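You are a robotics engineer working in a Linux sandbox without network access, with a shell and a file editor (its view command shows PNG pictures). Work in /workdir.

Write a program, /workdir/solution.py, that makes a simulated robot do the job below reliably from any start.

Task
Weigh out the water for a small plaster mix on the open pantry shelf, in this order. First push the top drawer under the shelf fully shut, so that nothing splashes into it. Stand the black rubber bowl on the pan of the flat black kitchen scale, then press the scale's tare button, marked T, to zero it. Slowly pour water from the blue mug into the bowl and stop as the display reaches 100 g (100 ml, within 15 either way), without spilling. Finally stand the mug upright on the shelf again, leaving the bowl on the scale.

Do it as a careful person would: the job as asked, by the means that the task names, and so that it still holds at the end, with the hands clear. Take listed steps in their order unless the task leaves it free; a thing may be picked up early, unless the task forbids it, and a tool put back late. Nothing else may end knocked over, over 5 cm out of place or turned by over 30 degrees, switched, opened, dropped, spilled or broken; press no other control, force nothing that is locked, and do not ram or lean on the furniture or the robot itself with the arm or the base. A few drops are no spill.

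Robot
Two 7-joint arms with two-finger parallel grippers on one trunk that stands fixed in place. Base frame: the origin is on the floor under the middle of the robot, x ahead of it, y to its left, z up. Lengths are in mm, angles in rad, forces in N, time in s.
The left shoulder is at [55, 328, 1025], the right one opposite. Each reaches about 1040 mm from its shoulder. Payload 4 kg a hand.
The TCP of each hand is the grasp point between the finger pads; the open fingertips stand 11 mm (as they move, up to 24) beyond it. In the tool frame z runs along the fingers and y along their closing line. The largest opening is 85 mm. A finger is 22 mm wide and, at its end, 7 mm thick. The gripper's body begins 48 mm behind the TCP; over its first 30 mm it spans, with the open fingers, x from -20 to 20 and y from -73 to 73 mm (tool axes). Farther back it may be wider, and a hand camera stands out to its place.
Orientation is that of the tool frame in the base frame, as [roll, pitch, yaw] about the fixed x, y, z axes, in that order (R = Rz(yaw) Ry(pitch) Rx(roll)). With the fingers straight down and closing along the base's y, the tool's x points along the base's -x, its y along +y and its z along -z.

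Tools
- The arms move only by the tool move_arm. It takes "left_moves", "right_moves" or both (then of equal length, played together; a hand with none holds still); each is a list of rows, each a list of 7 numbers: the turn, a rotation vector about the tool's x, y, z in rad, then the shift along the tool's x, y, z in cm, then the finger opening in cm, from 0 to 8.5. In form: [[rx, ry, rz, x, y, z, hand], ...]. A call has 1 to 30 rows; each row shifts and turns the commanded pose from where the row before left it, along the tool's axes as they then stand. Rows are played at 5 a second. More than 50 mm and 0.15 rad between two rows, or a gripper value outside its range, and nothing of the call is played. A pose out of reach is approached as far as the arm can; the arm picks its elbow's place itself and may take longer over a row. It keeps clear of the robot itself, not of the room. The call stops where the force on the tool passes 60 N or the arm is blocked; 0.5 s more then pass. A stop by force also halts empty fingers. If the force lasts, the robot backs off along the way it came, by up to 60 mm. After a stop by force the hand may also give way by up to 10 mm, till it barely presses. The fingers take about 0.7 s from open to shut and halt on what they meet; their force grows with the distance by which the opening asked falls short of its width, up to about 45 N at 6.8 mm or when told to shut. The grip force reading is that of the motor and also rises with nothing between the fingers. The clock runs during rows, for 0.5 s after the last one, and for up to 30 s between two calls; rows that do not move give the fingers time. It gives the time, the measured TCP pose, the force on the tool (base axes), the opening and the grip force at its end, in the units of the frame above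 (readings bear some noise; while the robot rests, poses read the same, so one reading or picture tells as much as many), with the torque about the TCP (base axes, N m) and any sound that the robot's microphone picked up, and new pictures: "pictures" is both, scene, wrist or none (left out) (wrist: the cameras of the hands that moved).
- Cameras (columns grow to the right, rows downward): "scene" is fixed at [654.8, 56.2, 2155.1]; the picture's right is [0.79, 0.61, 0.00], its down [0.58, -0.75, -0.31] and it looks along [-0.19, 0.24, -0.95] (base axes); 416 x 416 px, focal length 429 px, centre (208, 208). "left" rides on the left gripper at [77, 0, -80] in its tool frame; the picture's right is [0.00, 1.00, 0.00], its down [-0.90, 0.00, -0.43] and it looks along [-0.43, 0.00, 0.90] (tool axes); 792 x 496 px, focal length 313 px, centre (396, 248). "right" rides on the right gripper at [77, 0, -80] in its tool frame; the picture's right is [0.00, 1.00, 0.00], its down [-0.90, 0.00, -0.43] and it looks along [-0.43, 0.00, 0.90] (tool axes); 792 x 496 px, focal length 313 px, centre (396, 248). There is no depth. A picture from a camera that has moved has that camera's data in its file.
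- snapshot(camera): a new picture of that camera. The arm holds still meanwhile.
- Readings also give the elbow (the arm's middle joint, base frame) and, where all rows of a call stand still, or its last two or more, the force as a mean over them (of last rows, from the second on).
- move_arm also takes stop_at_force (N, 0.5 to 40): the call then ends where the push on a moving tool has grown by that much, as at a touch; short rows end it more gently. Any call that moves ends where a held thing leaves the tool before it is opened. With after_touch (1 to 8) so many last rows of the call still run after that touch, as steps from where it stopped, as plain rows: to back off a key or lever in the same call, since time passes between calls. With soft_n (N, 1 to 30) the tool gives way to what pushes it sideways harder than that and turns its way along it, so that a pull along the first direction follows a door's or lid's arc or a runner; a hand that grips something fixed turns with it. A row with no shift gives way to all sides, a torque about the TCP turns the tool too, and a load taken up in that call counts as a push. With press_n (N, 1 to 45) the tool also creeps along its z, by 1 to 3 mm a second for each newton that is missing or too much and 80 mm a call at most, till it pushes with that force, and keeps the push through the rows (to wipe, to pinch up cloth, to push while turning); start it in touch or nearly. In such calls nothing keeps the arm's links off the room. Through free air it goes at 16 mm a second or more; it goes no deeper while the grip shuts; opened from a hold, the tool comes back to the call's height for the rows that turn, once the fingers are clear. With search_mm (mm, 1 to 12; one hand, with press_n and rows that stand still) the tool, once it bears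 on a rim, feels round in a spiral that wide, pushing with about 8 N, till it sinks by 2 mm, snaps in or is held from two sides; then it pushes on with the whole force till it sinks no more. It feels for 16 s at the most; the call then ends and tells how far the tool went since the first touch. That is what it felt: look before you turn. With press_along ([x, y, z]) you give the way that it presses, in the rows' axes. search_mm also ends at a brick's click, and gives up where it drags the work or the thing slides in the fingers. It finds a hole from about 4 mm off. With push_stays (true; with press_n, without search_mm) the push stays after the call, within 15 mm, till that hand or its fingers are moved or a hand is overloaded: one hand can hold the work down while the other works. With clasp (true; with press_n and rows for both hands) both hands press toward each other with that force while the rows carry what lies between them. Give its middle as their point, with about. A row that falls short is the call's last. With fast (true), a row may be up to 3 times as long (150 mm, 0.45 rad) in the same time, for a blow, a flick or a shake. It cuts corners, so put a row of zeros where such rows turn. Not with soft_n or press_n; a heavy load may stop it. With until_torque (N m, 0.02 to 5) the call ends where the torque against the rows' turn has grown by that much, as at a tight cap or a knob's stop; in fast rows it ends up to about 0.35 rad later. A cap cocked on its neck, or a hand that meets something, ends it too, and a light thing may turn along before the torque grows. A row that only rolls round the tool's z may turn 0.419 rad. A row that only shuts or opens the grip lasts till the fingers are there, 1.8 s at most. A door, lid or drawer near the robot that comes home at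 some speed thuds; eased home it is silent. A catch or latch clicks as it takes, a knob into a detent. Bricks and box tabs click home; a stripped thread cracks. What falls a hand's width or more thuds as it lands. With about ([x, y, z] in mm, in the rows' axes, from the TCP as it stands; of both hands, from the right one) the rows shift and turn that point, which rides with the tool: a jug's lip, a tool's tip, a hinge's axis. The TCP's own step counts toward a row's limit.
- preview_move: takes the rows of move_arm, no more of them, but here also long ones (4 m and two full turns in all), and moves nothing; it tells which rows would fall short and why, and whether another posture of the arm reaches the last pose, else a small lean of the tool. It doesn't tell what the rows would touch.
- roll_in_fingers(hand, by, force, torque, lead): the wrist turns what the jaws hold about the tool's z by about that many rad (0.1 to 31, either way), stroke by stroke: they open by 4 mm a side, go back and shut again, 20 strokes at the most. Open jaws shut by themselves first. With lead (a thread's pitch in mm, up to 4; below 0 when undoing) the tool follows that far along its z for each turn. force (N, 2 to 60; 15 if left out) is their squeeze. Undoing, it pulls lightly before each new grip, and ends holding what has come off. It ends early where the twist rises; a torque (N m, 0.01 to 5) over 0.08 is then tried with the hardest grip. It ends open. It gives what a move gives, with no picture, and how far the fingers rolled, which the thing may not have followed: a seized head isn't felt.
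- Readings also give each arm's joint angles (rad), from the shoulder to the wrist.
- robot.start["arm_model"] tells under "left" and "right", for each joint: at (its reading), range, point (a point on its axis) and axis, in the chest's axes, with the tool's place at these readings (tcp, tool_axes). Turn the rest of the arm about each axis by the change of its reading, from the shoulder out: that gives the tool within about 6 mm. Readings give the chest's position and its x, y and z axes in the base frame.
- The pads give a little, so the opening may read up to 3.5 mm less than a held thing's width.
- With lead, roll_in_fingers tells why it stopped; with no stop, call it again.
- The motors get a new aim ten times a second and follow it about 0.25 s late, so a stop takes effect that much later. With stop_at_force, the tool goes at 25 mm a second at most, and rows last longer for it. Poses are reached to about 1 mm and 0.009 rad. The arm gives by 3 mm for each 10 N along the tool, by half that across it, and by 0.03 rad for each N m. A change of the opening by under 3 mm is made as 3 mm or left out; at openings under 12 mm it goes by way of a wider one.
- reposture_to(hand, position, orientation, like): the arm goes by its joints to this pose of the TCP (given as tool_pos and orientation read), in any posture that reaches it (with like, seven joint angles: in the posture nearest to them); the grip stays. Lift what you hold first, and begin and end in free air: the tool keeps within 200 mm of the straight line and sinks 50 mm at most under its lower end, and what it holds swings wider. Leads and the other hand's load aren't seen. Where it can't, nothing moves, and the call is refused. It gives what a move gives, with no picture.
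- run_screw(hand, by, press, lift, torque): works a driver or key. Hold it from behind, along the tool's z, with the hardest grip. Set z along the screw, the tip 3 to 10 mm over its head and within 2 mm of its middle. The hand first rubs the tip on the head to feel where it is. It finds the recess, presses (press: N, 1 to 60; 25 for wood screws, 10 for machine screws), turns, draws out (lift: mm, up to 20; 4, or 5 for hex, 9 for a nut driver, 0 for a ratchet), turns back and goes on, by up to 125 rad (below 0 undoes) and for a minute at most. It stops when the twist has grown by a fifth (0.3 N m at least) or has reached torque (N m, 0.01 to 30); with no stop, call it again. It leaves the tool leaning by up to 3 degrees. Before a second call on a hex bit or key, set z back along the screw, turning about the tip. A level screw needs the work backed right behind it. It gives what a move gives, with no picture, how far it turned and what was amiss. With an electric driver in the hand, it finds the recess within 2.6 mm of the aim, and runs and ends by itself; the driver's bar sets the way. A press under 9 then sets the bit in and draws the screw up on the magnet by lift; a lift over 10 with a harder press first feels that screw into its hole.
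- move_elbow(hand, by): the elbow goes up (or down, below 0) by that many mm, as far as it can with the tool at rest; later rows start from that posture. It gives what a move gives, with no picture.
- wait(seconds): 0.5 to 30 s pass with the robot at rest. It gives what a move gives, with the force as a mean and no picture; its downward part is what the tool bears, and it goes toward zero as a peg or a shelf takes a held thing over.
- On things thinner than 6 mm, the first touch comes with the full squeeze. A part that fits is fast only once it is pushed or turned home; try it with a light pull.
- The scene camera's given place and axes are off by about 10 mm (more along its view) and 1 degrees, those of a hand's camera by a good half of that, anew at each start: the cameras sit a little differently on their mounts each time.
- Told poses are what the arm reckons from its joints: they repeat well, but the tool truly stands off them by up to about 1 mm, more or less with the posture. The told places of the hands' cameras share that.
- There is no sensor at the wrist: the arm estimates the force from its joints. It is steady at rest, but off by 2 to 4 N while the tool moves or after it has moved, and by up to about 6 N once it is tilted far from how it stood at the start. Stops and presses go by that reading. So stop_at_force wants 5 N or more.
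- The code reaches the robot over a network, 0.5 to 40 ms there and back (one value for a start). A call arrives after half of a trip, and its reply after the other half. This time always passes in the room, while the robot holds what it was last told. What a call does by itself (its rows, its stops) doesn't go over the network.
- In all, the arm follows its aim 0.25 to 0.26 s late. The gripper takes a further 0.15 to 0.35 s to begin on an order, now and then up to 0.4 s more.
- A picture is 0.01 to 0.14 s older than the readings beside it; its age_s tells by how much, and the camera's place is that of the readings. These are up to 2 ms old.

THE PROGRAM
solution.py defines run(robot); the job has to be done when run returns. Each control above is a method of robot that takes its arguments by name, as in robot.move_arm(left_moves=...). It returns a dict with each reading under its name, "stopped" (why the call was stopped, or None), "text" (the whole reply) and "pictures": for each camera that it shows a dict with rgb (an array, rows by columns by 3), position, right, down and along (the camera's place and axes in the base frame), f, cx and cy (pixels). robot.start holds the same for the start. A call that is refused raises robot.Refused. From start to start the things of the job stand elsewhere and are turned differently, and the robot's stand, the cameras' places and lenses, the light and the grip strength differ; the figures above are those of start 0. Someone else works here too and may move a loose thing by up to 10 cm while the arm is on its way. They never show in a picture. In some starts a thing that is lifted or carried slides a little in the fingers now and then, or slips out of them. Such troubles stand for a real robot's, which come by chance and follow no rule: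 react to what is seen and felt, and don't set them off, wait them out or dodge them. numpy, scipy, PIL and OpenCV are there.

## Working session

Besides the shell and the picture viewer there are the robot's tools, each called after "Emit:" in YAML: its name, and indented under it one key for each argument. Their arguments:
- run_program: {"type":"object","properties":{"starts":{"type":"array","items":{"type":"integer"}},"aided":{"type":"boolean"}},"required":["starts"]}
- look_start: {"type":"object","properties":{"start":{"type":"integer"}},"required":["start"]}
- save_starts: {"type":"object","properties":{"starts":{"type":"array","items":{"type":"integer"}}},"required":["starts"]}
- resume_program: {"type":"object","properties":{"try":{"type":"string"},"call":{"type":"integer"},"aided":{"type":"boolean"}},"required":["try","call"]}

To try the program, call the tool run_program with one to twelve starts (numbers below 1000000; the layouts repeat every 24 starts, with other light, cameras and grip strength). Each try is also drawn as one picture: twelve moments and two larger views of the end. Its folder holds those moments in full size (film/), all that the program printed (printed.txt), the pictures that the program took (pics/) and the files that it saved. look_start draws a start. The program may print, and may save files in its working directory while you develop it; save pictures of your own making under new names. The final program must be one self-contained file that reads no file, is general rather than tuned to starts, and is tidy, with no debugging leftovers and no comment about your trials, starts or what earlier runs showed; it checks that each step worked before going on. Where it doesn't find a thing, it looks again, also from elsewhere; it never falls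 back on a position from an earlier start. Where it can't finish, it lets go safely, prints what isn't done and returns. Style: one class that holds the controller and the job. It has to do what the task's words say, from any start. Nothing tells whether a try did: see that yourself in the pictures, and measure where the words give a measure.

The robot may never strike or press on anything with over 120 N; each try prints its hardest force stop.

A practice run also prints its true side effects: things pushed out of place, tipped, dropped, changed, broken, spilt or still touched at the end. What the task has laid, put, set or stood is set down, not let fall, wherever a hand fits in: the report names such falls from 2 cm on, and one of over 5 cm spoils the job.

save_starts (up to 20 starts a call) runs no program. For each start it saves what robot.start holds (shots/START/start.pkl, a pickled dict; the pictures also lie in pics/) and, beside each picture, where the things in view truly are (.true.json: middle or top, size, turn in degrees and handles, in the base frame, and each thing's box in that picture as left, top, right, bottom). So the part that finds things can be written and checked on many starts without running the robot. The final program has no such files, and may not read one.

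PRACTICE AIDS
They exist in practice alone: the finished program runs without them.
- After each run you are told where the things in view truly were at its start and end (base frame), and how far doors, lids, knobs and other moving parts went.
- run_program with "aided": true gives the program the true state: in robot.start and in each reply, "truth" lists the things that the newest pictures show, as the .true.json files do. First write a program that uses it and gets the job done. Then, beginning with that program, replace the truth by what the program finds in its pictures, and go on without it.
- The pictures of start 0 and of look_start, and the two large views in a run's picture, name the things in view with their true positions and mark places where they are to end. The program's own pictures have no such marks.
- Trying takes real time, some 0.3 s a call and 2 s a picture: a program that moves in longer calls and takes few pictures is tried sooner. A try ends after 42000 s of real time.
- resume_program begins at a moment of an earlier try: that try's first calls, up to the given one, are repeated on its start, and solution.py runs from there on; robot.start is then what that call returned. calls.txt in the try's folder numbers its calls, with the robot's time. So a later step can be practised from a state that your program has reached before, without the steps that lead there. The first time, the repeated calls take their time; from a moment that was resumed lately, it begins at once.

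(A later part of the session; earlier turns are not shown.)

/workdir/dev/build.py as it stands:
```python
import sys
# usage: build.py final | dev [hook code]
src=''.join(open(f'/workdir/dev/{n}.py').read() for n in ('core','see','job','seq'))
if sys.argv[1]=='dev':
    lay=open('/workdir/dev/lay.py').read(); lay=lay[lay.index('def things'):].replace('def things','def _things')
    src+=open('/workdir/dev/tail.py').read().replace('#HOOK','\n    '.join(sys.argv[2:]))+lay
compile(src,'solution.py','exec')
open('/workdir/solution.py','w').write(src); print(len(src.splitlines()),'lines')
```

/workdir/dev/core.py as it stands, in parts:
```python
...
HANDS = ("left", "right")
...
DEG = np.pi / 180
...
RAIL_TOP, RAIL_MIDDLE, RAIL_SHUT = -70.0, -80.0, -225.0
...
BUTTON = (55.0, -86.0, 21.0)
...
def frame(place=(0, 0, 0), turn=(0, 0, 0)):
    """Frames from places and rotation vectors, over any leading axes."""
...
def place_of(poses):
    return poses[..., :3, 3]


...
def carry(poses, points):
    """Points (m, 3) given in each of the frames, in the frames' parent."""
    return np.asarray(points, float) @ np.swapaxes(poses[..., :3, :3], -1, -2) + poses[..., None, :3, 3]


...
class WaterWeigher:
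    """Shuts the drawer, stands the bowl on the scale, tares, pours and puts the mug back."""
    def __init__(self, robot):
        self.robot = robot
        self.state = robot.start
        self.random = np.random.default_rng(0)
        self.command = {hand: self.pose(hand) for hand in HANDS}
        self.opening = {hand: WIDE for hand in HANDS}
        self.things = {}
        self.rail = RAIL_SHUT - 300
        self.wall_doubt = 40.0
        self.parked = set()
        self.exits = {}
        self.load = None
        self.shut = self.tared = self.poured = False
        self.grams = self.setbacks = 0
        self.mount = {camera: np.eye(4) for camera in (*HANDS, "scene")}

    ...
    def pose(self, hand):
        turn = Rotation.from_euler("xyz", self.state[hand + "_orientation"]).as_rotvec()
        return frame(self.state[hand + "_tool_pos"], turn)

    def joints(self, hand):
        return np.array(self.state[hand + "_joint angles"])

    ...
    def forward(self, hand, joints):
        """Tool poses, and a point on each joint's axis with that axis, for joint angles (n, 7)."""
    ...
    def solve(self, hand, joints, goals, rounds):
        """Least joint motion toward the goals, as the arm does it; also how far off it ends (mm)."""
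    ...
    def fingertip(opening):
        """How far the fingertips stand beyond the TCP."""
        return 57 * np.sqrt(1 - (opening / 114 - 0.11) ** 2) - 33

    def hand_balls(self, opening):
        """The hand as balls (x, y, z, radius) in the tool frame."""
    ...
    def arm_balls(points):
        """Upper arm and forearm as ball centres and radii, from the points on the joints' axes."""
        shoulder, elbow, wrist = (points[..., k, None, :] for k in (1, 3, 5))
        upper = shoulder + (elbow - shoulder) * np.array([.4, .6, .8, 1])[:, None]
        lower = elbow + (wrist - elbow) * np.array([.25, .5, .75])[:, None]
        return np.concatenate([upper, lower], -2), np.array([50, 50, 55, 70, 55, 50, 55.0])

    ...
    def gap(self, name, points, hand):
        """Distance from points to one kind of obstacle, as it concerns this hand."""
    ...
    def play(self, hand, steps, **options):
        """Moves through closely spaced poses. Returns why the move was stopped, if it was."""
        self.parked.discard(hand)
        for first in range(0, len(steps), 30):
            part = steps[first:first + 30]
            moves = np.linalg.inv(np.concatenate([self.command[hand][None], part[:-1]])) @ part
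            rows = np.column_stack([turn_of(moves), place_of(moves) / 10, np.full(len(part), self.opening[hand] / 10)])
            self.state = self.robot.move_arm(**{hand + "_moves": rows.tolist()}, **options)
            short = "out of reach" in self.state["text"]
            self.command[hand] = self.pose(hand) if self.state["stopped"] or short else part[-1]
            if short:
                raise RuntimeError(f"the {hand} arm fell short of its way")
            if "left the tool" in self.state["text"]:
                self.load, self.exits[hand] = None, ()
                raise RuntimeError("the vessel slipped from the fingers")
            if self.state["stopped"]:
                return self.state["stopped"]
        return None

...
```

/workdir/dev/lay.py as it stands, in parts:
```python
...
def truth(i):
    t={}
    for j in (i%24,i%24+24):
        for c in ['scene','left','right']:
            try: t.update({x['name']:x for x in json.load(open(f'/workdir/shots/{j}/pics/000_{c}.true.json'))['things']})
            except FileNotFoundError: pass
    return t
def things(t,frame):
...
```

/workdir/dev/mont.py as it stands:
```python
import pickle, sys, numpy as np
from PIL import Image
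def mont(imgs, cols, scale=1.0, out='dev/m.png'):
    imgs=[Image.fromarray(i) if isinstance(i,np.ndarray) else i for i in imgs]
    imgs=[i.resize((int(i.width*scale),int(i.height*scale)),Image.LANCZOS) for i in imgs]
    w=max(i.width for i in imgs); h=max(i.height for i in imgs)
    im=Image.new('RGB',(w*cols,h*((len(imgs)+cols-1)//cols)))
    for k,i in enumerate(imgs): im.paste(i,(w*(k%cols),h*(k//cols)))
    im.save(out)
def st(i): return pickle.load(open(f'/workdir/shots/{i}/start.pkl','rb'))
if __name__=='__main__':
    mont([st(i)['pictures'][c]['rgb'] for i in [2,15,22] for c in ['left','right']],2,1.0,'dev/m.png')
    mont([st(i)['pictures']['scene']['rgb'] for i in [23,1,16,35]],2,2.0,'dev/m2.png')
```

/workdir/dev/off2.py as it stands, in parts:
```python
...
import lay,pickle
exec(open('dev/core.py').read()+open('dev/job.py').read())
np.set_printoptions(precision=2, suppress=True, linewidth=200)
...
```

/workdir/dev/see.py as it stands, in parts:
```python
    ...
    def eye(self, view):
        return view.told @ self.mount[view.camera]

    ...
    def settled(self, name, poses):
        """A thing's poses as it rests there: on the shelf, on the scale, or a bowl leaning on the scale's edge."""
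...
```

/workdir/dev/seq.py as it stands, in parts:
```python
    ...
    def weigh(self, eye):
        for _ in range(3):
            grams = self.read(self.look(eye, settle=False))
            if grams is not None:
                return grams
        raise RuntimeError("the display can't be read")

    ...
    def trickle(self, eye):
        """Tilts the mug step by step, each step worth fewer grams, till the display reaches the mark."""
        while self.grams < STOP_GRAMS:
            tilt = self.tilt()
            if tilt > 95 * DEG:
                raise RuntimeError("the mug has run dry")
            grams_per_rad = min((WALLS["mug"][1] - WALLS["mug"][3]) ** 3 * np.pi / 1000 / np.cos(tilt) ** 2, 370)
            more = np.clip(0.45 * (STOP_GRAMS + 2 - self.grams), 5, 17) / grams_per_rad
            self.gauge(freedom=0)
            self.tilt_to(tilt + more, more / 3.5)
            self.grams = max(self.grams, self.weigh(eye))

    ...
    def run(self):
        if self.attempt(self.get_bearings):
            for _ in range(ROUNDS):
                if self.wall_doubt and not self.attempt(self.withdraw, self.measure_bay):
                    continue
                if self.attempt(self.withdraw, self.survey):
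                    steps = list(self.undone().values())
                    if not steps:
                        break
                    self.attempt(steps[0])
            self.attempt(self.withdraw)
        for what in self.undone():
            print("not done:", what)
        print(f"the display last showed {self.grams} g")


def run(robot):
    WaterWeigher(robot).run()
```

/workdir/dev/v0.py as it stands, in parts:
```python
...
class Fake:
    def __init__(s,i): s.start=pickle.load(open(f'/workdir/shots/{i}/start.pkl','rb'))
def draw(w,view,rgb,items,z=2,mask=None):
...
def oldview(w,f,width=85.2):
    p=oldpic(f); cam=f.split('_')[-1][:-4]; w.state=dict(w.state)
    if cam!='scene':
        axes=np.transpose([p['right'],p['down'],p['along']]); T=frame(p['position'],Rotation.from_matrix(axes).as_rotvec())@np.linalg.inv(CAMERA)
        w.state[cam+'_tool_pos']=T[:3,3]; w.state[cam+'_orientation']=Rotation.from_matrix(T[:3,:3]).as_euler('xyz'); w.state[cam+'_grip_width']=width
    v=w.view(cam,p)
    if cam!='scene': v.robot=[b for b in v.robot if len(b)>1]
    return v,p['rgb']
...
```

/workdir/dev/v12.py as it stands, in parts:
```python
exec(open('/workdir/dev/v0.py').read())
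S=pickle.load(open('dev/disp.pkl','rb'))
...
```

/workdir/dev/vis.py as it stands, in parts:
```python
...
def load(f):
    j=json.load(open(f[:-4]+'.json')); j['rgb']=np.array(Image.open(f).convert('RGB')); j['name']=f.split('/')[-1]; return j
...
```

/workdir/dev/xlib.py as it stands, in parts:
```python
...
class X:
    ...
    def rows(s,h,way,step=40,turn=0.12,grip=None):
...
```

```bash
cd /workdir/dev; cat > dry.py <<'E'
# kinematic dry run with true poses: dry.py [-v] [-m] starts
exec(open('/workdir/dev/v0.py').read())
V='-v' in sys.argv; MOVE='-m' in sys.argv
class Refused(Exception): pass
class Sim:
    Refused=Refused
    def __init__(s,i):
        s.start=pickle.load(open(f'/workdir/shots/{i}/start.pkl','rb')); s.st=dict(s.start); s.T=lay.things(lay.truth(i),frame); s.held=None; s.g=0; s.tare=0; s.calls=0; s.minw=999; s.minr=999
        s.k=WaterWeigher(s); s.cmd={h:s.k.pose(h) for h in HANDS}; s.k.things=s.T; s.k.wall_doubt=0; s.k.rail=-325
        s.onset=np.random.default_rng(i).uniform(30,62)
        s.moved=not MOVE; s.rng=np.random.default_rng(i+int(time.time()))
    def put(s,h,T,q):
        s.st=dict(s.st); s.st[h+'_tool_pos']=T[:3,3]; s.st[h+'_orientation']=Rotation.from_matrix(T[:3,:3]).as_euler('xyz'); s.st[h+'_joint angles']=q; s.cmd[h]=T; s.k.state=s.st
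        if s.held and s.held[0]==h: s.T[s.held[1]]=T@s.held[2]
        c,r=s.k.arm_balls(s.k.forward(h,np.array(q)[None])[1]); b=s.k.hand_balls(s.st[h+'_grip_width']); c=np.vstack([c[0],carry(T,b[:,:3])]); r=np.r_[r,b[:,3]]
        s.minw=min(s.minw,(s.k.gap('walls',np.float32(c),h)-r).min()); s.minr=min(s.minr,(s.k.gap('robot',np.float32(c),h)-r).min())
    def reposture_to(s,hand,position,orientation,like):
        s.calls+=1; s.put(hand,frame(position,Rotation.from_euler('xyz',orientation).as_rotvec()),like); s.st.update(stopped=None,text='',time=s.st['time']+2.5); return s.st
    def wait(s,seconds): s.st=dict(s.st); s.st['time']+=seconds; return s.st
    def move_arm(s,left_moves=None,right_moves=None,stop_at_force=None):
        s.calls+=1; h='left' if left_moves else 'right'; rows=np.array(left_moves or right_moves); stop=None; text=''
        assert len(rows)<=30 and np.linalg.norm(rows[:,:3],axis=1).max()<=.15 and np.linalg.norm(rows[:,3:6],axis=1).max()<=5
        for r in rows:
            T=s.cmd[h]@frame(r[3:6]*10,r[:3]); q,miss,_=s.k.solve(h,np.array(s.st[h+'_joint angles'])[None],T[None],4)
            if miss[0]>8: text='out of reach'; break
            s.put(h,T,q[0]); s.st['time']+=.2
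            if stop_at_force:
                tip=carry(T,[(x,y,s.k.fingertip(0)) for x in(-10,10) for y in (-6,6)]); l=carry(np.linalg.inv(s.T['bay']),tip)
                if l[:,2].max()<-40 and l[:,1].max()>RAIL_SHUT: stop=text='click'; s.k.rail=RAIL_SHUT
                if s.held and s.T[s.held[1]][2,3]<s.k.settled(s.held[1],s.T[s.held[1]][None])[0][2,3]+1: stop=text='touch'
                if not s.held and s.st[h+'_grip_width']==0 and np.abs(tip-carry(s.T['scale'],[BUTTON])).max(1).min()<9 and tip[:,2].min()<1054: stop=text='click'; s.tare=60
                if stop: break
        w=rows[-1,6]*10
        if w>0: s.held=None
        elif not s.held and s.st[h+'_grip_width']>0:
            for n,rad,wd in (('mug',0,78.4),('bowl',57,5.6)):
                l=carry(np.linalg.inv(s.T[n]),[place_of(s.cmd[h])])[0]
                if abs(np.hypot(*l[:2])-rad)<8 and l[2]<90: s.held=(h,n,np.linalg.inv(s.cmd[h])@s.T[n],wd)
        s.st=dict(s.st); s.st[h+'_grip_width']=s.held[3] if s.held and s.held[0]==h else w
        tilt=np.degrees(np.arccos(min(1,s.T['mug'][2,2]))); s.g=max(s.g,int((tilt-s.onset)*5.5))
        s.st.update(stopped=stop,text=text); s.st['time']+=.5; return s.st
class W(WaterWeigher):
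    def view(s,c,p): return SimpleNamespace(camera=c)
    def look(s,c,settle=True): return SimpleNamespace(camera=c)
    def calibrate(s,v): pass
    def remount(s,*a): pass
    def find_bay(s,v): return s.robot.T['bay']@(frame(np.r_[s.random.normal(size=2)*12,0]) if 'bay' not in s.things else np.eye(4))
    def bound_drawer(s,v): s.rail=max(s.rail,-340)
    def locate(s,v,n,*a):
        r=s.robot
        if not r.moved and s.tared and v.camera!='scene' and n=='mug' and s.step=='pour':
            r.moved=True
            for _ in range(100):
                a=r.rng.uniform(0,7); T=frame(r.rng.uniform(40,100)*np.array([np.cos(a),np.sin(a),0]))@r.T['mug']; l=carry(np.linalg.inv(r.T['bay']),[place_of(T)])[0]
                if -444<l[0] and -200<l[1]<180 and s.gap('scale',np.float32(carry(T,[(0,0,5),(60,0,5)])),'left').min()>55: r.T['mug']=T; s.log.append(f'moved {l[:2].round()}'); break
        s.things[n]=s.settled(n,r.T[n][None])[0] if not (s.load and s.load.name==n) else r.T[n]; return True
    def align(s,v,n,p,*a,**k): return p,1
    def read(s,v): return s.robot.g+60-s.robot.tare
    def choose(s,f,hands=HANDS,from_here=False):
        if f.__name__[:4]!='look' and f.__name__!='<lambda>': s.step=f.__name__[:4]
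        t=time.time(); p=super().choose(f,hands,from_here); s.log.append(f"{f.__name__[:4]}:"+(f'{p.hand[0]}{p.total:.1f}' if p else 'NONE')+(f'({time.time()-t:.0f}s)' if V else '')); return p
for i in [int(a) for a in sys.argv[1:] if a[0]!='-']:
    r=Sim(i); w=W(r); w.log=[]; t0=time.time(); print('=====',i); w.run()
    print(' '.join(w.log),f"| setbacks {w.setbacks} calls {r.calls} t {r.st['time']:.0f} wall {r.minw:.0f} robot {r.minr:.0f} cpu {time.time()-t0:.0f}",flush=True)
E
cd /workdir; timeout 550 python3 dev/dry.py -v 2 0 15
```

```text
===== 2
setback: the mug has run dry
setback: the mug has run dry
setback: the mug has run dry
setback: the mug has run dry
setback: the mug has run dry
setback: the mug has run dry
setback: the mug has run dry
setback: the mug has run dry
setback: the mug has run dry
setback: the mug has run dry
setback: the mug has run dry
setback: the mug has run dry
setback: the mug has run dry
not done: pour 100 g of water
the display last showed 0 g
look:l0.5(0s) look:r0.6(0s) draw:r1.2(0s) bowl:l1.4(0s) bowl:l1.1(0s) tare:l1.0(0s) tare:l0.8(0s) pour:l7.4(2s) pour:l6.9(1s) <lam:r3.1(0s) pour:l7.9(2s) pour:l7.1(1s) <lam:r3.1(0s) pour:l8.7(2s) pour:l7.6(1s) <lam:r3.0(0s) pour:l7.9(2s) pour:l7.3(1s) <lam:r3.7(0s) pour:l8.1(2s) pour:l7.3(1s) <lam:r3.5(0s) pour:l8.5(2s) pour:l8.7(1s) <lam:r3.2(0s) pour:l8.0(2s) pour:l7.9(1s) <lam:r3.2(0s) pour:l8.7(2s) pour:l9.1(1s) <lam:r3.2(0s) pour:l9.2(2s) pour:l8.2(1s) <lam:r2.9(0s) pour:l8.5(2s) pour:l7.2(1s) <lam:r4.3(0s) pour:l8.8(2s) pour:l8.6(1s) <lam:r3.1(0s) pour:l9.9(2s) pour:l8.3(1s) <lam:r3.1(0s) pour:l9.2(2s) pour:l9.0(1s) <lam:r6.7(0s) | setbacks 13 calls 788 t 1378 wall 17 robot 53 cpu 49
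===== 0
setback: the mug has run dry
setback: the mug has run dry
setback: the mug has run dry
setback: the mug has run dry
setback: the mug has run dry
setback: the mug has run dry
setback: the mug has run dry
setback: the mug has run dry
setback: the mug has run dry
setback: the mug has run dry
setback: the mug has run dry
setback: the mug has run dry
setback: the mug has run dry
not done: pour 100 g of water
the display last showed 0 g
look:l1.5(0s) look:r0.5(0s) draw:r1.1(0s) bowl:l3.0(0s) bowl:l2.8(0s) tare:l1.2(0s) tare:l1.0(0s) pour:l6.5(3s) pour:l6.3(3s) <lam:r3.2(0s) pour:l7.0(3s) pour:l6.5(3s) <lam:r3.2(0s) pour:l6.8(3s) pour:l6.8(3s) <lam:r3.7(0s) pour:l6.9(3s) pour:l6.8(3s) <lam:r4.1(0s) pour:l6.9(3s) pour:l6.4(3s) <lam:r4.2(0s) pour:l6.9(3s) pour:l6.6(3s) <lam:r3.4(0s) pour:l6.9(3s) pour:l6.6(3s) <lam:r3.6(0s) pour:l7.1(3s) pour:l6.5(3s) <lam:r3.9(0s) pour:l7.1(3s) pour:l6.9(3s) <lam:r4.4(0s) pour:l7.0(3s) pour:l7.3(3s) <lam:r3.9(0s) pour:l6.9(3s) pour:l6.6(3s) <lam:r4.0(0s) pour:l7.0(3s) pour:l7.0(3s) <lam:r4.1(0s) pour:l7.1(3s) pour:l6.8(3s) <lam:r3.9(0s) | setbacks 13 calls 752 t 1354 wall 77 robot 29 cpu 100
===== 15
setback: the mug has run dry
setback: the mug has run dry
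setback: the mug has run dry
setback: the mug has run dry
setback: the mug has run dry
setback: the mug has run dry
setback: the mug has run dry
setback: the mug has run dry
setback: the mug has run dry
setback: the mug has run dry
setback: the mug has run dry
setback: the mug has run dry
setback: the mug has run dry
not done: pour 100 g of water
the display last showed 0 g
look:l0.5(0s) look:r1.0(0s) draw:l0.9(0s) bowl:r1.8(0s) bowl:r1.5(0s) tare:r1.0(0s) tare:r0.8(0s) pour:r11.4(1s) pour:r11.2(0s) <lam:l7.2(0s) pour:r11.5(1s) pour:r11.4(0s) <lam:l7.2(0s) pour:r12.0(1s) pour:r11.4(0s) <lam:l6.1(0s) pour:r12.0(1s) pour:r11.5(0s) <lam:l7.9(0s) pour:r11.7(1s) pour:r11.5(0s) <lam:l8.0(0s) pour:r11.4(1s) pour:r11.8(0s) <lam:l7.8(0s) pour:r11.6(1s) pour:r12.2(0s) <lam:l11.7(0s) pour:r12.5(1s) pour:r12.1(0s) <lam:l10.9(0s) pour:r11.6(1s) pour:r12.3(0s) <lam:l6.7(0s) pour:r12.0(1s) pour:r11.5(0s) <lam:l6.5(0s) pour:r12.2(1s) pour:r11.9(0s) <lam:l10.1(0s) pour:r12.4(1s) pour:r11.6(0s) <lam:l7.4(0s) pour:r12.4(1s) pour:r12.0(0s) <lam:l6.9(0s) | setbacks 13 calls 744 t 1257 wall 82 robot 29 cpu 31
```

```bash
cd /workdir; python3 - <<'E'
def sub(f, a, b, n=1):
    s=open(f).read(); assert s.count(a)==n,(f,a,s.count(a)); open(f,'w').write(s.replace(a,b))
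sub('dev/dry.py','if w>0: s.held=None','if w>0: s.held=None if s.held and s.held[0]==h else s.held')
sub('dev/seq.py','''            if tilt > 95 * DEG:
                raise''','''            self.dry = tilt > 95 * DEG
            if self.dry:
                raise''')
sub('dev/seq.py','if not steps:','if not steps or self.dry:')
sub('dev/core.py','self.poured = False','self.poured = self.dry = False')
E
(timeout 550 python3 dev/dry.py 0 1 2 3 4 5 6 7 8 9 11 12 > /tmp/a.txt 2>&1 &  timeout 550 python3 dev/dry.py 13 14 15 16 17 18 19 20 21 22 23 10 > /tmp/b.txt 2>&1; wait); cat /tmp/a.txt /tmp/b.txt | grep -v "display last" | uniq -c | cut -c1-260
```

```text
      1 ===== 0
      1 look:l1.5 look:r0.5 draw:r1.1 bowl:l3.0 bowl:l2.8 tare:l1.2 tare:l1.0 pour:l6.5 pour:l6.3 <lam:r3.2 | setbacks 0 calls 123 t 248 wall 77 robot 69 cpu 11
      1 ===== 1
      3 setback: no way to watch the display
      1 look:l0.4 look:r0.5 draw:r0.6 bowl:l5.3 bowl:l4.9 tare:r1.4 tare:r1.0 pour:r11.4 pour:r11.1 <lam:NONE pour:r11.6 pour:r12.0 <lam:NONE pour:r12.2 pour:r11.6 <lam:NONE pour:l12.1 pour:l13.0 <lam:r3.6 | setbacks 3 calls 177 t 347 wall 84 robot 79 cpu 8
      1 ===== 2
      1 look:l0.5 look:r0.6 draw:r1.2 bowl:l1.4 bowl:l1.1 tare:l1.0 tare:l0.8 pour:l7.4 pour:l6.9 <lam:r3.1 | setbacks 0 calls 114 t 222 wall 44 robot 88 cpu 6
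      1 ===== 3
      1 look:l0.7 look:r0.5 draw:l1.2 bowl:r1.7 bowl:r1.4 tare:r1.1 tare:r0.9 pour:l7.1 pour:l6.5 <lam:r2.9 | setbacks 0 calls 116 t 233 wall 37 robot 79 cpu 6
      1 ===== 4
      1 look:l0.5 look:r0.7 draw:r1.1 bowl:r2.1 bowl:r1.8 tare:r1.4 tare:r1.1 pour:r10.2 pour:r9.9 <lam:l6.2 | setbacks 0 calls 131 t 257 wall 64 robot 26 cpu 5
      1 ===== 5
      1 look:l0.6 look:r0.6 draw:r1.2 bowl:r2.8 bowl:r2.4 tare:l1.2 tare:l0.8 pour:l8.7 pour:l8.4 <lam:r3.1 | setbacks 0 calls 130 t 260 wall 12 robot 85 cpu 5
      1 ===== 6
      1 look:l0.6 look:r0.6 draw:r1.2 bowl:l3.3 bowl:l2.9 tare:l1.4 tare:l1.1 pour:l12.1 pour:l11.7 <lam:r3.7 | setbacks 0 calls 128 t 256 wall 50 robot 69 cpu 4
      1 ===== 7
      1 look:l0.4 look:r0.7 draw:r1.1 bowl:r2.7 bowl:r2.0 tare:r1.0 tare:r0.9 pour:l7.7 pour:l7.5 <lam:r3.1 | setbacks 0 calls 123 t 245 wall 33 robot 90 cpu 5
      1 ===== 8
      1 look:l0.5 look:r0.7 draw:r1.1 bowl:r3.4 bowl:r3.0 tare:l1.3 tare:l1.0 pour:l14.5 pour:l14.3 <lam:r3.4 | setbacks 0 calls 126 t 254 wall 75 robot 88 cpu 4
      1 ===== 9
      1 look:l0.6 look:r0.7 draw:l1.2 bowl:r1.5 bowl:r1.4 tare:r1.1 tare:r0.9 pour:r9.6 pour:r9.4 <lam:l4.6 | setbacks 0 calls 126 t 246 wall 35 robot 29 cpu 5
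      1 ===== 11
      1 look:l0.6 look:r0.7 draw:l1.2 bowl:r1.6 bowl:r1.4 tare:r1.0 tare:r0.9 pour:l15.1 pour:l14.7 <lam:r3.2 | setbacks 0 calls 117 t 233 wall 65 robot 77 cpu 4
      1 ===== 12
      1 look:l0.7 look:r0.5 draw:l1.0 bowl:l5.8 bowl:l5.5 tare:r1.2 tare:r1.0 pour:l11.4 pour:l10.6 <lam:r3.3 | setbacks 0 calls 126 t 256 wall 34 robot 61 cpu 4
      1 ===== 13
      1 look:l0.5 look:r0.7 draw:l1.6 bowl:r1.4 bowl:r1.2 tare:r1.1 tare:r0.8 pour:l6.7 pour:l6.3 <lam:r2.8 | setbacks 0 calls 130 t 259 wall 55 robot 74 cpu 8
      1 ===== 14
      1 look:l0.6 look:r0.5 draw:r0.9 bowl:r2.8 bowl:r2.5 tare:l1.2 tare:l0.9 pour:l8.4 pour:l8.2 <lam:r3.1 | setbacks 0 calls 124 t 239 wall 86 robot 90 cpu 5
      1 ===== 15
      1 look:l0.5 look:r1.0 draw:l0.9 bowl:r1.8 bowl:r1.5 tare:r1.0 tare:r0.8 pour:r11.4 pour:r11.2 <lam:l7.2 | setbacks 0 calls 120 t 231 wall 82 robot 44 cpu 5
      1 ===== 16
      1 look:l0.6 look:r0.7 draw:l1.2 bowl:r1.5 bowl:r1.3 tare:r1.0 tare:r0.9 pour:r9.3 pour:r9.0 <lam:l3.9 | setbacks 0 calls 125 t 248 wall 58 robot 30 cpu 4
      1 ===== 17
      1 look:l0.7 look:r0.5 draw:l1.3 bowl:r1.3 bowl:r1.1 tare:r1.0 tare:r0.9 pour:r7.3 pour:r7.0 <lam:l8.1 | setbacks 0 calls 126 t 248 wall 60 robot 86 cpu 6
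      1 ===== 18
      1 look:l0.7 look:r0.5 draw:l1.3 bowl:r1.8 bowl:r1.6 tare:r1.1 tare:r0.9 pour:l11.8 pour:l11.6 <lam:r3.4 | setbacks 0 calls 121 t 240 wall 19 robot 72 cpu 5
      1 ===== 19
      1 look:l0.6 look:r0.6 draw:r1.2 bowl:r1.5 bowl:r1.2 tare:r1.0 tare:r0.9 pour:l11.9 pour:l11.3 <lam:r3.0 | setbacks 0 calls 121 t 240 wall 68 robot 89 cpu 4
      1 ===== 20
      1 look:l0.6 look:r0.5 draw:r0.8 bowl:r3.0 bowl:r2.7 tare:l1.1 tare:l0.9 pour:l12.7 pour:l12.4 <lam:r4.1 | setbacks 0 calls 121 t 242 wall 47 robot 97 cpu 4
      1 ===== 21
      1 look:l0.4 look:r0.4 draw:r0.9 bowl:l1.9 bowl:l1.6 tare:l1.0 tare:l0.8 pour:l11.6 pour:l11.4 <lam:r3.5 | setbacks 0 calls 122 t 239 wall 48 robot 98 cpu 4
      1 ===== 22
      6 setback: no way to watch the display
      1 look:l0.8 look:r0.7 draw:l1.5 bowl:r1.3 bowl:r1.0 tare:r1.0 tare:r0.8 pour:r6.9 pour:r6.0 <lam:NONE pour:r7.0 pour:r6.6 <lam:NONE pour:r7.3 pour:r6.6 <lam:NONE pour:r7.8 pour:r6.4 <lam:NONE pour:r7.1 pour:r7.3 <lam:NONE pour:r6.9 pour:r6.9 <lam:NONE po
      1 ===== 23
      1 look:l1.1 look:r0.5 draw:r1.1 bowl:l1.4 bowl:l1.1 tare:l1.1 tare:l1.0 pour:l6.4 pour:l5.9 <lam:r3.1 | setbacks 0 calls 129 t 263 wall 95 robot 69 cpu 8
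      1 ===== 10
     13 setback: no way to the mug
      1 not done: pour 100 g of water
      1 look:l0.5 look:r0.7 draw:l1.3 bowl:l2.9 bowl:l2.5 tare:r1.3 tare:r1.0 pour:NONE pour:NONE pour:NONE pour:NONE pour:NONE pour:NONE pour:NONE pour:NONE pour:NONE pour:NONE pour:NONE pour:NONE pour:NONE | setbacks 13 calls 73 t 142 wall 85 robot 95 cpu 4
```

```bash
cd /workdir; cat >> dev/tail.py <<'E'
def _nopour(w):
    def stop(eye):
        w.weigh(eye); w.poured = True; raise RuntimeError('dev stop')
    w.trickle = stop
E
python3 dev/build.py dev "_nopour(w)"; python3 -c "import solution"
```

```text
1354 lines
```

Emit:
run_program:
  starts: [0,3,15]
  aided: true

```text
start 0: the program ran to its end; ended at 481 s after 310 calls; force stops 0; side effects: none; picture: runs/012_start0/film.png
truly, at the start (base frame, mm): top pantry drawer middle [532.0, 483.0, 805.0], slid to 100.0 (shut 0.0, open 430.0); rubber bowl middle [841.0, 180.0, 1064.0], turned 175.0 degrees; kitchen scale pan top [606.0, 424.0, 1052.0], turned -45.0 degrees; kitchen scale tare button middle [571.0, 311.0, 1053.0], slid to -0.0 (shut 0.0, open 2.0); mug middle [346.0, 488.0, 1081.0], turned 157.0 degrees; pantry shelf top [577.0, 548.0, 1034.0], turned -45.0 degrees; kitchen scale middle [593.0, 411.0, 1043.0], turned -45.0 degrees
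truly, at the end (base frame, mm): rubber bowl middle [610.0, 426.0, 1082.0], turned 160.0 degrees; kitchen scale pan top [606.0, 424.0, 1052.0], turned -45.0 degrees; kitchen scale tare button middle [571.0, 311.0, 1053.0], slid to -0.0 (shut 0.0, open 2.0); mug middle [346.0, 488.0, 1081.0], turned 157.0 degrees; pantry shelf top [577.0, 548.0, 1034.0], turned -45.0 degrees; kitchen scale middle [593.0, 411.0, 1043.0], turned -45.0 degrees
truly, parts that move: top pantry drawer slides from 0 (shut) to 430 (open) mm: 100 at the start, -0 to 100 on the way, -0 at the end; kitchen scale tare button slides from 0 (shut) to 2 (open) mm: -0 at the start, -0 to 1 on the way, -0 at the end
rr [4.2 8.  0. ] 0.1deg
[  569|431.9] == survey
[  569|431.9]   v51 scene bay (0.68,) 0.64 [ 4.2  7.6 -0.4  0.3 -0.1  0. ]
[  570|431.9]   v51 scene mug True (0.61, 0.6) qNone [-109.5 -198.9    0. ] err [0.2 5.2 0. ] 3.1deg
[  570|431.9]   v51 scene scale True (0.9, 0.87) qNone [102.6 -90.3   0. ] err [0.6 1.2 0. ] 0.2deg
[  570|431.9]   v51 scene bowl True (0.75, 0.52) q0.4 [108.7 -42.1  18. ] err [ 5.2 26.8  0. ]
[  570|431.9] == place_bowl
[  571|431.9] PLAN bowl_ways left 1.5 [ 59.1 -13.4  74.9] veer -17 dip 59 []
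[  581|441.4]   v52 left mug False (0.0, 0.0) qNone  
[  581|441.4]   v52 left scale False (0.24, 0.23) qNone  
[  581|441.4]   v52 left bowl True (0.56, 0.56) q0.35 [106.5 -64.8  18. ] err [3.1 4.1 0. ]
[  581|441.4]   bay 0.07 err [4.2 8.  0. ] 0.1deg
[  582|441.4] PLAN bowl_ways left 1.3 [ 150.9 -101.    74.9] veer 17 dip 59 []
[  588|447.6]   feel left 12 False [ 141.9 -121.6  113.6] to go 0.4 F [1.5, -1.2, 1.4] []
[  590|448.6]   v53 left mug False (0.0, 0.0) qNone  
[  590|448.6]   v53 left scale False (0.42, 0.42) qNone  
[  590|448.6]   v53 left bowl True (0.78, 0.78) q0.35 [102.3 -65.4  18. ] err [-1.1  3.5  0. ]
[  590|448.6]   bay 0.01 err [4.2 8.  0. ] 0.1deg
[  599|456.5] == survey
[  599|456.5]   v54 scene bay (0.66,) 0.62 [ 4.   7.3  1.7  0.2 -0.   0.2]
[  600|456.5]   v54 scene mug True (0.62, 0.59) qNone [-109.5 -198.9    0. ] err [0.2 5.2 0. ] 3.1deg
[  600|456.5]   v54 scene scale True (0.9, 0.85) qNone [102.6 -90.3   0. ] err [0.6 1.2 0. ] 0.2deg
[  600|456.5]   v54 scene bowl True (0.76, 0.51) q0.37 [149.9 -61.2  18. ] err [46.4  7.8  0. ]
[  600|456.5] == place_bowl
[  601|456.5] PLAN bowl_ways left 1.4 [102.6 -28.8  74.9] veer -17 dip 59 []
[  612|466.9]   v55 left mug False (0.0, 0.0) qNone  
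[  612|466.9]   v55 left scale False (0.32, 0.28) qNone  
[  612|466.9]   v55 left bowl True (0.58, 0.11) q0.31 [106.8 -71.   18. ] err [ 3.4 -2.1  0. ]
[  612|466.9]   bay 0.06 err [4.2 8.  0. ] 0.1deg
[  613|466.9] PLAN bowl_ways left 1.1 [ 151.  -107.5   74.9] veer 17 dip 59 []
[  618|471.4]   feel left 12 False [ 141.3 -128.6  113.4] to go 0.4 F [1.6, 0.3, 1.8] []
[  620|472.4]   v56 left mug False (0.0, 0.0) qNone  
[  620|472.4]   v56 left scale False (0.46, 0.47) qNone  
[  620|472.4]   v56 left bowl True (0.71, 0.71) q0.36 [101.  -65.1  18. ] err [-2.5  3.8  0. ]
[  620|472.4]   bay 0.01 err [4.2 8.  0. ] 0.1deg
not done: tare the scale
not done: pour 100 g of water
the display last showed 0 g
[  629|481.1] END setbacks 4

start 3: the program ran to its end; ended at 321 s after 185 calls; force stops 0; side effects: none; picture: runs/012_start3/film.png
truly, at the start (base frame, mm): top pantry drawer middle [718.0, -35.0, 805.0], slid to 100.0 (shut 0.0, open 430.0); rubber bowl middle [782.0, -401.0, 1064.0], turned -17.0 degrees; kitchen scale pan top [645.0, -20.0, 1052.0], turned -90.0 degrees; kitchen scale tare button middle [541.0, -75.0, 1053.0], slid to -0.0 (shut 0.0, open 2.0); mug middle [770.0, 387.0, 1081.0], turned 35.0 degrees; pantry shelf top [796.0, -21.0, 1034.0], turned -90.0 degrees; kitchen scale middle [627.0, -20.0, 1043.0], turned -90.0 degrees
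truly, at the end (base frame, mm): top pantry drawer middle [818.0, -35.0, 805.0], slid to -0.0 (shut 0.0, open 430.0); rubber bowl middle [643.0, -18.0, 1082.0], turned 3.0 degrees; kitchen scale pan top [645.0, -20.0, 1052.0], turned -90.0 degrees; mug middle [768.0, 389.0, 1081.0], turned 38.0 degrees; pantry shelf top [796.0, -21.0, 1034.0], turned -90.0 degrees
truly, parts that move: top pantry drawer slides from 0 (shut) to 430 (open) mm: 100 at the start, 0 to 100 on the way, -0 at the end; kitchen scale tare button slides from 0 (shut) to 2 (open) mm: -0 at the start, -0 to 1.5 on the way, -0 at the end
4 -157.1   18. ] err [-4.9  0.2  0. ]
[  342|235.1] == pour
[  343|235.1] PLAN pour_ways left 8.4 [-399.5  -45.    50. ] veer 12 dip 20 [-40, -15]
[  358|247.8]   v23 left mug True (0.74, 0.74) q0.67 [-396.9  -42.5    0. ] err [-0.7  2.   0. ] 8.8deg
[  358|247.8]   v23 left scale False (0.0, 0.0) qNone  
[  358|247.8]   v23 left bowl False (0.0, 0.0) qNone  
[  358|247.8]   bay 0.35 err [-1.5  3.2  0. ] -0.4deg
[  359|247.8] PLAN pour_ways left 7.1 [-396.9  -42.5   50. ] veer 12 dip 20 [-30, -30]
[  366|253.9]   feel left 12 False [-379.2 -101.3   71.7] to go 0.8 F [5.8, 0.7, -0.2] []
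[  368|255.0]   v24 left mug True (0.63, 0.63) q0.77 [-396.7  -43.     0. ] err [-0.5  1.4  0. ] -1.9deg
[  368|255.0]   v24 left scale False (0.0, 0.0) qNone  
[  368|255.0]   v24 left bowl False (0.0, 0.0) qNone  
[  368|255.0]   bay 0.2 err [-1.5  3.2  0. ] -0.4deg
[  373|259.2]   feel left 10 False [-396.4  -43.4   50.1] to go 0.5 F [2.8, 0.4, -0.9] []
[  376|260.8]   grip left 77.7 30.0
[  376|260.8] PLAN <lambda> right 3.1 [ 126.9 -319.7   76. ] veer 39 dip 46 []
[  393|270.1]   v25 right mug False (0.0, 0.0) qNone  
[  393|270.1]   v25 right scale True (0.79, 0.8) q0.5 [  -1.3 -169.5    0. ] err [-2.1 -0.3  0. ] 0.7deg
[  393|270.1]   v25 right bowl False (0.63, 0.4) qNone  
[  393|270.1]   bay 0.0 err [-1.5  3.2  0. ] -0.4deg
[  393|270.1]   v25 READ 0 (0.97,) tilt 0.0
[  403|275.5]   v26 gauge 0.5 [-0.3 -0.4  0.6] [-0.4 -0.   0. ] w 77.7 (array([ 1.1, -0.5,  0.6]), 0, np.float64(0.2))
[  424|283.2]   v27 gauge 0.57 [ 0.5 -0.4 -0.2] [-0.1 -0.2  0. ] w 77.7 (array([ 0.5, -1.1,  1. ]), 1, np.float64(0.3))
[  430|286.1]   v28 READ 0 (0.99,) tilt 12.0
setback: dev stop
[  430|286.1] == put_back
[  438|289.5]   v29 gauge 0.57 [ 0.1 -0.  -0.1] [-0.1 -0.1  0. ] w 77.7 (array([ 0.4, -1.1,  1.1]), 1, np.float64(0.2))
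[  459|297.2]   v30 gauge 0.48 [-0.7  0.7 -1.2] [0.6 1.1 0. ] w 77.3 (array([ 2.3, -1.7,  1. ]), 2, np.float64(1.5))
[  467|301.6]   feel left 6 True [-396.5  -44.6   51.9] to go 31.1 F [5.4, 1.2, -3.8] []
[  489|321.4] == survey
[  490|321.4]   v31 scene bay (0.83,) 0.77 [-2.2  7.1  0.8  0.1  0.2 -0.5]
[  491|321.4]   v31 scene mug True (0.54, 0.54) qNone [-396.6  -44.3    0. ] err [0.9 1.6 0. ] -4.8deg
[  491|321.4]   v31 scene scale True (0.95, 0.96) qNone [  -1.3 -169.5    0. ] err [-2.1 -0.3  0. ] 0.7deg
[  491|321.4]   v31 scene bowl True (0.81, 0.68) qNone [  -6.3 -153.1   18. ] err [-4.9  0.2  0. ]
the display last showed 0 g
[  491|321.4] END setbacks 3

start 15: the program ran to its end; ended at 231 s after 134 calls; force stops 0; side effects: none; picture: runs/012_start15/film.png
truly, at the start (base frame, mm): top pantry drawer middle [554.0, -532.0, 805.0], slid to 100.0 (shut 0.0, open 430.0); rubber bowl middle [571.0, -844.0, 1064.0], turned -69.0 degrees; kitchen scale pan top [701.0, -658.0, 1052.0], turned -135.0 degrees; mug middle [817.0, -499.0, 1081.0], turned 122.0 degrees; pantry shelf top [619.0, -577.0, 1034.0], turned -135.0 degrees; hinge plate middle [522.0, -539.0, 769.0], turned 101.0 degrees; kitchen scale middle [688.0, -646.0, 1043.0], turned -135.0 degrees
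truly, at the end (base frame, mm): top pantry drawer middle [625.0, -603.0, 805.0], slid to -0.0 (shut 0.0, open 430.0); rubber bowl middle [702.0, -662.0, 1082.0], turned -55.0 degrees; kitchen scale pan top [701.0, -658.0, 1052.0], turned -135.0 degrees; kitchen scale tare button middle [588.0, -624.0, 1053.0], slid to -0.0 (shut 0.0, open 2.0); mug middle [819.0, -499.0, 1081.0], turned 123.0 degrees; pantry shelf top [619.0, -577.0, 1034.0], turned -135.0 degrees; kitchen scale middle [688.0, -646.0, 1043.0], turned -135.0 degrees
truly, parts that move: top pantry drawer slides from 0 (shut) to 430 (open) mm: 100 at the start, -0 to 100 on the way, -0 at the end; kitchen scale tare button slides from 0 (shut) to 2 (open) mm: -0 at the start, -0 to 1.4 on the way, -0 at the end
] == pour
[  211|155.9] PLAN pour_ways right 11.1 [-195.4  103.6   70. ] veer -24 dip 40 [50, -27]
[  224|166.5]   v17 right mug True (0.76, 0.76) q0.79 [-191.4  102.7    0. ] err [-1.  -2.4  0. ] 2.4deg
[  224|166.5]   v17 right scale False (0.25, 0.21) qNone  
[  224|166.5]   v17 right bowl False (0.6, 0.6) qNone  
[  224|166.5]   bay 0.3 err [-2.3  0.5  0. ] -0.0deg
[  225|166.5] PLAN pour_ways right 10.9 [-191.4  102.7   70. ] veer -24 dip 40 [-50, -27]
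[  229|170.5]   feel right 12 False [-185.    52.4  111.6] to go 1.1 F [0.6, -2.3, -1.7] []
[  231|171.6]   v18 right mug True (0.84, 0.88) q0.74 [-190.9  102.     0. ] err [-1.  -2.9  0. ] 1.9deg
[  231|171.6]   v18 right scale False (0.27, 0.18) qNone  
[  231|171.6]   v18 right bowl False (0.42, 0.42) qNone  
[  231|171.6]   bay 0.27 err [-2.8  0.8  0. ] -0.0deg
[  236|175.9]   feel right 10 False [-191.3  101.4   68.9] to go 1.3 F [0.0, -1.0, -0.8] []
[  239|177.6]   grip right 78.4 40.0
[  239|177.6] PLAN <lambda> left 7.0 [-145.3 -257.9  144.4] veer -21 dip 9 []
[  263|189.9]   v19 left mug False (0.27, 0.27) qNone  
[  263|189.9]   v19 left scale True (0.64, 0.73) q0.52 [ 2.8 98.2  0. ] err [ 1.6 -3.4  0. ] -2.4deg
[  263|189.9]   v19 left bowl True (0.75, 0.75) q0.73 [ -1.1 114.5  18. ] err [-3.8 -8.3  0. ]
[  263|189.9]   bay 0.43 err [-3.2 -1.7  0. ] -0.1deg
[  263|189.9]   v19 READ 0 (0.97,) tilt 0.0
[  274|195.5]   v20 gauge 0.41 [ 0.6 -0.1  1.8] [ 0.4 -0.7 -0. ] w 78.4 (array([-2.8,  2.5,  1.9]), 0, np.float64(1.0))
[  284|199.3]   v21 gauge 0.43 [0.9 0.1 0. ] [ 0.4 -0.3  0. ] w 78.4 (array([-2.9,  2.5,  1.5]), 0, np.float64(0.8))
[  289|201.7]   v22 READ 0 (0.97,) tilt 12.0
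setback: dev stop
[  289|201.7] == put_back
[  303|204.9]   v23 gauge 0.41 [-0.4  0.2  0.1] [ 0.2 -0.1  0. ] w 78.4 (array([-2.8,  2.2,  1.8]), 1, np.float64(0.6))
[  313|209.5]   v24 gauge 0.41 [0.4 0.5 0. ] [ 0.2 -0.2  0. ] w 78.4 (array([-2.5,  3.2,  2.4]), 1, np.float64(0.6))
[  321|213.8]   feel right 6 True [-190.4  103.3   70.5] to go 32.5 F [0.5, -2.1, -2.6] []
[  342|231.0] == survey
[  342|231.0]   v25 scene bay (0.81,) 0.72 [-1.7 -0.1  0.4  0.1  0.1 -0. ]
[  343|231.0]   v25 scene mug True (0.55, 0.55) qNone [-190.9  102.9    0. ] err [ 0.5 -5.6  0. ] 0.9deg
[  343|231.0]   v25 scene scale True (0.88, 0.88) qNone [ 2.8 98.2  0. ] err [ 1.6 -3.4  0. ] -2.4deg
[  344|231.0]   v25 scene bowl True (0.81, 0.67) qNone [ -1.1 114.5  18. ] err [-3.8 -8.3  0. ]
the display last showed 0 g
[  344|231.0] END setbacks 1
```

```bash
cd /workdir; head -130 runs/012_start0/printed.txt | grep -v "False (" | cut -c1-200
```

```text
[    1|  0.0]   v1 scene bay (0.75,) 0.73 [-10.9 -11.2  -0.3   0.2  -0.2  -0.5]
[    1|  0.0]   mount left [3.8 5.9 6.9] [ 0.1 -0.1 -0.1] 0.81
[    1|  0.0]   mount right [-3.   2.9  4.7] [0.4 0.4 0.2] 0.64
[   33| 24.7] == measure_bay
[   33| 24.7] PLAN lookout_ways left 1.6 [ -81.8 -374.8  292.1] veer 56 dip 33 []
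[   49| 38.6] PLAN lookout_ways right 0.6 [  75.  -373.9  292.1] veer -19 dip 33 []
[   67| 54.1]   v4 left bay (0.61,) 0.6 [-3.8 11.1  0.   0.   0.   0.4]
[   67| 54.1]   v5 right bay (0.8,) 0.8 [ 3.  -2.2  0.   0.   0.   0.5]
[   67| 54.1]   v4 rail -361.0
[   67| 54.1]   v5 rail -361.0
[   67| 54.1] == survey
[   67| 54.1]   v6 scene bay (0.64,) 0.61 [-11.2 -11.   -1.    0.2  -0.3  -0.6]
[   67| 54.1]   v6 rail -333.0
[   68| 54.1]   v6 scene mug True (0.62,) q0.55 [-106.1 -194.4    0. ] err [0.2 5.2 0. ] 3.1deg
[   68| 54.1]   v6 scene scale True (1.0,) q0.97 [109.7 -80.8   0. ] err [3.5 7.4 0. ] 0.7deg
[   68| 54.1]   v6 scene bowl True (1.0,) q0.38 [448.3 -68.2   0. ] err [ 3.3 10.9  0. ]
[   68| 54.1] == shut_drawer
[   69| 54.1] PLAN drawer_ways right 1.0 [  -0.  -244.8  -76.9] veer -18 dip 25 []
[   83| 66.9]   grip right 0.0 32.0
[  100| 73.4]   feel right 12 True [   1.  -258.2  -75.1] to go 43.4 F [1.2, -2.7, -1.3] ['heard: click']
[  116| 85.9] == survey
[  116| 85.9]   v7 scene bay (0.61,) 0.58 [-0.8  3.   1.7  0.2 -0.2  0.4]
[  117| 85.9]   v7 scene mug True (0.63, 0.62) qNone [-106.1 -194.4    0. ] err [0.2 5.2 0. ] 3.1deg
[  117| 85.9]   v7 scene scale True (1.0, 1.0) qNone [109.7 -80.8   0. ] err [3.5 7.4 0. ] 0.7deg
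[  117| 85.9]   v7 scene bowl True (1.0, 1.0) qNone [448.3 -68.2   0. ] err [ 3.3 10.9  0. ]
[  117| 85.9] == place_bowl
[  118| 85.9] PLAN bowl_ways left 3.5 [401.7 -34.9  56.2] veer 3 dip 50 []
[  131| 97.3]   v8 left bowl True (0.81, 0.81) q0.36 [443.3 -75.3   0. ] err [-1.6  3.8  0. ]
[  131| 97.3]   bay 0.21 err [-0.4  4.1  0. ] 0.5deg
[  131| 97.3] PLAN bowl_ways left 2.7 [396.8 -41.8  56.2] veer 3 dip 50 []
[  136|101.7]   feel left 12 False [374.8 -60.9  90.3] to go 0.2 F [1.0, -1.9, 1.9] []
[  138|102.7]   v9 left bowl True (0.79, 0.79) q0.47 [443.  -75.9   0. ] err [-2.   3.2  0. ]
[  138|102.7]   bay 0.07 err [-0.4  4.1  0. ] 0.5deg
[  141|106.2]   feel left 10 False [396.7 -41.7  56.3] to go 0.7 F [1.2, -2.5, 1.1] []
[  143|107.5]   grip left 7.2 44.7
[  165|120.0]   feel left 6 True [ 69.  -21.1  74.5] to go 30.4 F [1.3, -1.2, 1.9] []
[  172|126.0]   v11 left bowl True (0.72, 0.73) q0.17 [107.6 -54.4  18. ] err [0.5 9.1 0. ]
[  172|126.0]   bay 0.17 err [-0.4  4.1  0. ] 0.5deg
[  180|132.8] == survey
[  180|132.8]   v12 scene bay (0.66,) 0.62 [-0.4  3.1  1.7  0.2 -0.2  0.4]
[  181|132.8]   v12 scene mug True (0.63, 0.63) qNone [-106.1 -194.4    0. ] err [0.2 5.2 0. ] 3.1deg
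[  181|132.8]   v12 scene scale True (0.91, 0.91) qNone [109.7 -80.8   0. ] err [3.5 7.4 0. ] 0.7deg
[  181|132.8]   v12 scene bowl True (0.77, 0.78) qNone [107.6 -54.4  18. ] err [0.5 9.1 0. ]
[  181|132.8] == tare
[  181|132.8] PLAN tare_ways left 1.1 [ 160.9 -170.4   40.7] veer 0 dip 55 []
[  189|140.4]   grip left 0.0 35.9
[  191|141.4]   v13 left bowl True (0.89, 0.88) q0.37 [104.4 -65.5  18. ] err [-2.6 -2.   0. ]
setback: the scale is not where it was
[  198|147.8] == survey
[  199|147.8]   v14 scene bay (0.66,) 0.61 [-0.4  3.6  0.4  0.2 -0.1  0.5]
[  199|147.8]   v14 scene mug True (0.62, 0.62) qNone [-106.1 -194.4    0. ] err [0.2 5.2 0. ] 3.1deg
[  200|147.8]   v14 scene scale True (0.9, 0.91) qNone [109.7 -80.8   0. ] err [3.5 7.4 0. ] 0.7deg
[  200|147.8]   v14 scene bowl True (0.75, 0.6) qNone [104.4 -65.5  18. ] err [-2.6 -2.   0. ]
[  200|147.8] == tare
[  200|147.8] PLAN tare_ways left 1.6 [ 164.3 -167.8   41.3] veer 15 dip 65 []
[  208|156.5]   grip left 0.0 36.4
[  211|157.5]   v15 left scale True (0.4, 0.4) q0.37 [106.3 -87.1   0. ] err [0.2 1.1 0. ] 0.2deg
[  211|157.5]   v15 left bowl True (0.88, 0.87) q0.33 [104.  -61.6  18. ] err [-3.   1.8  0. ]
[  211|157.5]   bay 0.01 err [-0.4  4.1  0. ] 0.5deg
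[  211|157.5] PLAN tare_ways left 1.1 [ 156.8 -177.1   40.7] veer 0 dip 55 []
[  221|165.1]   feel left 12 False [ 156.7 -177.3   59.3] to go 0.5 F [2.1, -0.3, 0.9] []
setback: the scale is not where it was
[  232|173.4] == survey
[  232|173.4]   v17 scene bay (0.66,) 0.61 [-0.5  3.5  0.5  0.2 -0.1  0.4]
[  233|173.4]   v17 scene mug True (0.61, 0.61) qNone [-106.1 -194.4    0. ] err [0.2 5.2 0. ] 3.1deg
[  233|173.4]   v17 scene scale True (0.91, 0.91) qNone [106.3 -87.1   0. ] err [0.2 1.1 0. ] 0.2deg
[  233|173.4]   v17 scene bowl True (0.76, 0.76) qNone [104.  -61.6  18. ] err [-3.   1.8  0. ]
[  233|173.4] == tare
[  233|173.4] PLAN tare_ways left 1.7 [ 156.  -175.9   40.7] veer -15 dip 55 []
[  242|180.5]   grip left 0.0 36.0
[  244|181.6]   v18 left bowl True (0.82, 0.83) q0.3 [104.8 -65.9  18. ] err [-2.2 -2.5  0. ]
setback: the scale is not where it was
[  251|188.5] == survey
[  252|188.5]   v19 scene bay (0.66,) 0.62 [-0.9  3.1  1.1  0.2 -0.2  0.4]
[  252|188.5]   v19 scene mug True (0.62, 0.62) qNone [-106.1 -194.4    0. ] err [0.2 5.2 0. ] 3.1deg
[  253|188.5]   v19 scene scale True (0.91, 0.91) qNone [106.3 -87.1   0. ] err [0.2 1.1 0. ] 0.2deg
[  253|188.5]   v19 scene bowl True (0.78, 0.52) q0.43 [109.4 -44.6  18. ] err [ 2.2 18.9  0. ]
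[  253|188.5] == place_bowl
[  253|188.5] PLAN bowl_ways left 1.3 [ 60.  -15.6  74.9] veer -17 dip 59 []
[  264|197.5]   v20 left bowl True (0.62, 0.62) q0.4 [110.9 -63.2  18. ] err [3.9 0.3 0. ]
[  264|197.5]   bay 0.05 err [-0.4  4.1  0. ] 0.5deg
[  264|197.5] PLAN bowl_ways left 1.1 [ 62.1 -33.2  74.9] veer -17 dip 59 []
[  269|201.3]   feel left 12 False [ 46.  -48.6 113.1] to go 0.9 F [-0.1, -0.3, -0.1] []
[  271|202.4]   v21 left bowl True (0.71, 0.72) q0.42 [111.6 -64.   18. ] err [ 4.6 -0.5  0. ]
[  271|202.4]   bay 0.0 err [-0.4  4.1  0. ] 0.5deg
[  280|210.5] == survey
[  280|210.5]   v22 scene bay (0.66,) 0.64 [-0.   4.1 -0.2  0.2 -0.1  0.5]
[  281|210.5]   v22 scene mug True (0.62, 0.62) qNone [-106.1 -194.4    0. ] err [0.2 5.2 0. ] 3.1deg
[  281|210.5]   v22 scene scale True (0.93, 0.92) qNone [106.3 -87.1   0. ] err [0.2 1.1 0. ] 0.2deg
[  281|210.5]   v22 scene bowl True (0.81, 0.59) q0.33 [137.5 -68.1  18. ] err [30.6 -4.4  0. ]
[  281|210.5] == place_bowl
[  281|210.5] PLAN bowl_ways left 1.1 [ 90.1 -36.1  74.9] veer -17 dip 59 []
[  292|218.7]   v23 left bowl True (0.71, 0.43) q0.44 [110.5 -64.1  18. ] err [ 3.5 -0.6  0. ]
[  292|218.7]   bay 0.06 err [-0.4  4.1  0. ] 0.5deg
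[  292|218.7] PLAN bowl_ways left 1.1 [ 143.6 -110.8   74.9] veer 2 dip 59 []
[  298|223.9]   feel left 12 False [ 130.4 -128.4  113. ] to go 1.4 F [0.6, -0.1, 1.4] []
[  300|224.9]   v24 left bowl True (0.72, 0.73) q0.36 [105.8 -59.5  18. ] err [-1.2  4.   0. ]
[  300|224.9]   bay 0.03 err [-0.4  4.1  0. ] 0.5deg
[  308|232.8] == survey
[  309|232.8]   v25 scene bay (0.66,) 0.62 [-0.7  2.9  1.6  0.1 -0.1  0.4]
[  309|232.8]   v25 scene mug True (0.62, 0.62) qNone [-106.1 -194.4    0. ] err [0.2 5.2 0. ] 3.1deg
[  310|232.8]   v25 scene scale True (0.9, 0.9) qNone [106.3 -87.1   0. ] err [0.2 1.1 0. ] 0.2deg
[  310|232.8]   v25 scene bowl True (0.77, 0.73) qNone [105.8 -59.5  18. ] err [-1.2  4.   0. ]
[  310|232.8] == tare
[  310|232.8] PLAN tare_ways left 1.7 [ 160.5 -174.7   41.3] veer 30 dip 65 []
[  319|241.5]   grip left 0.0 36.3
```

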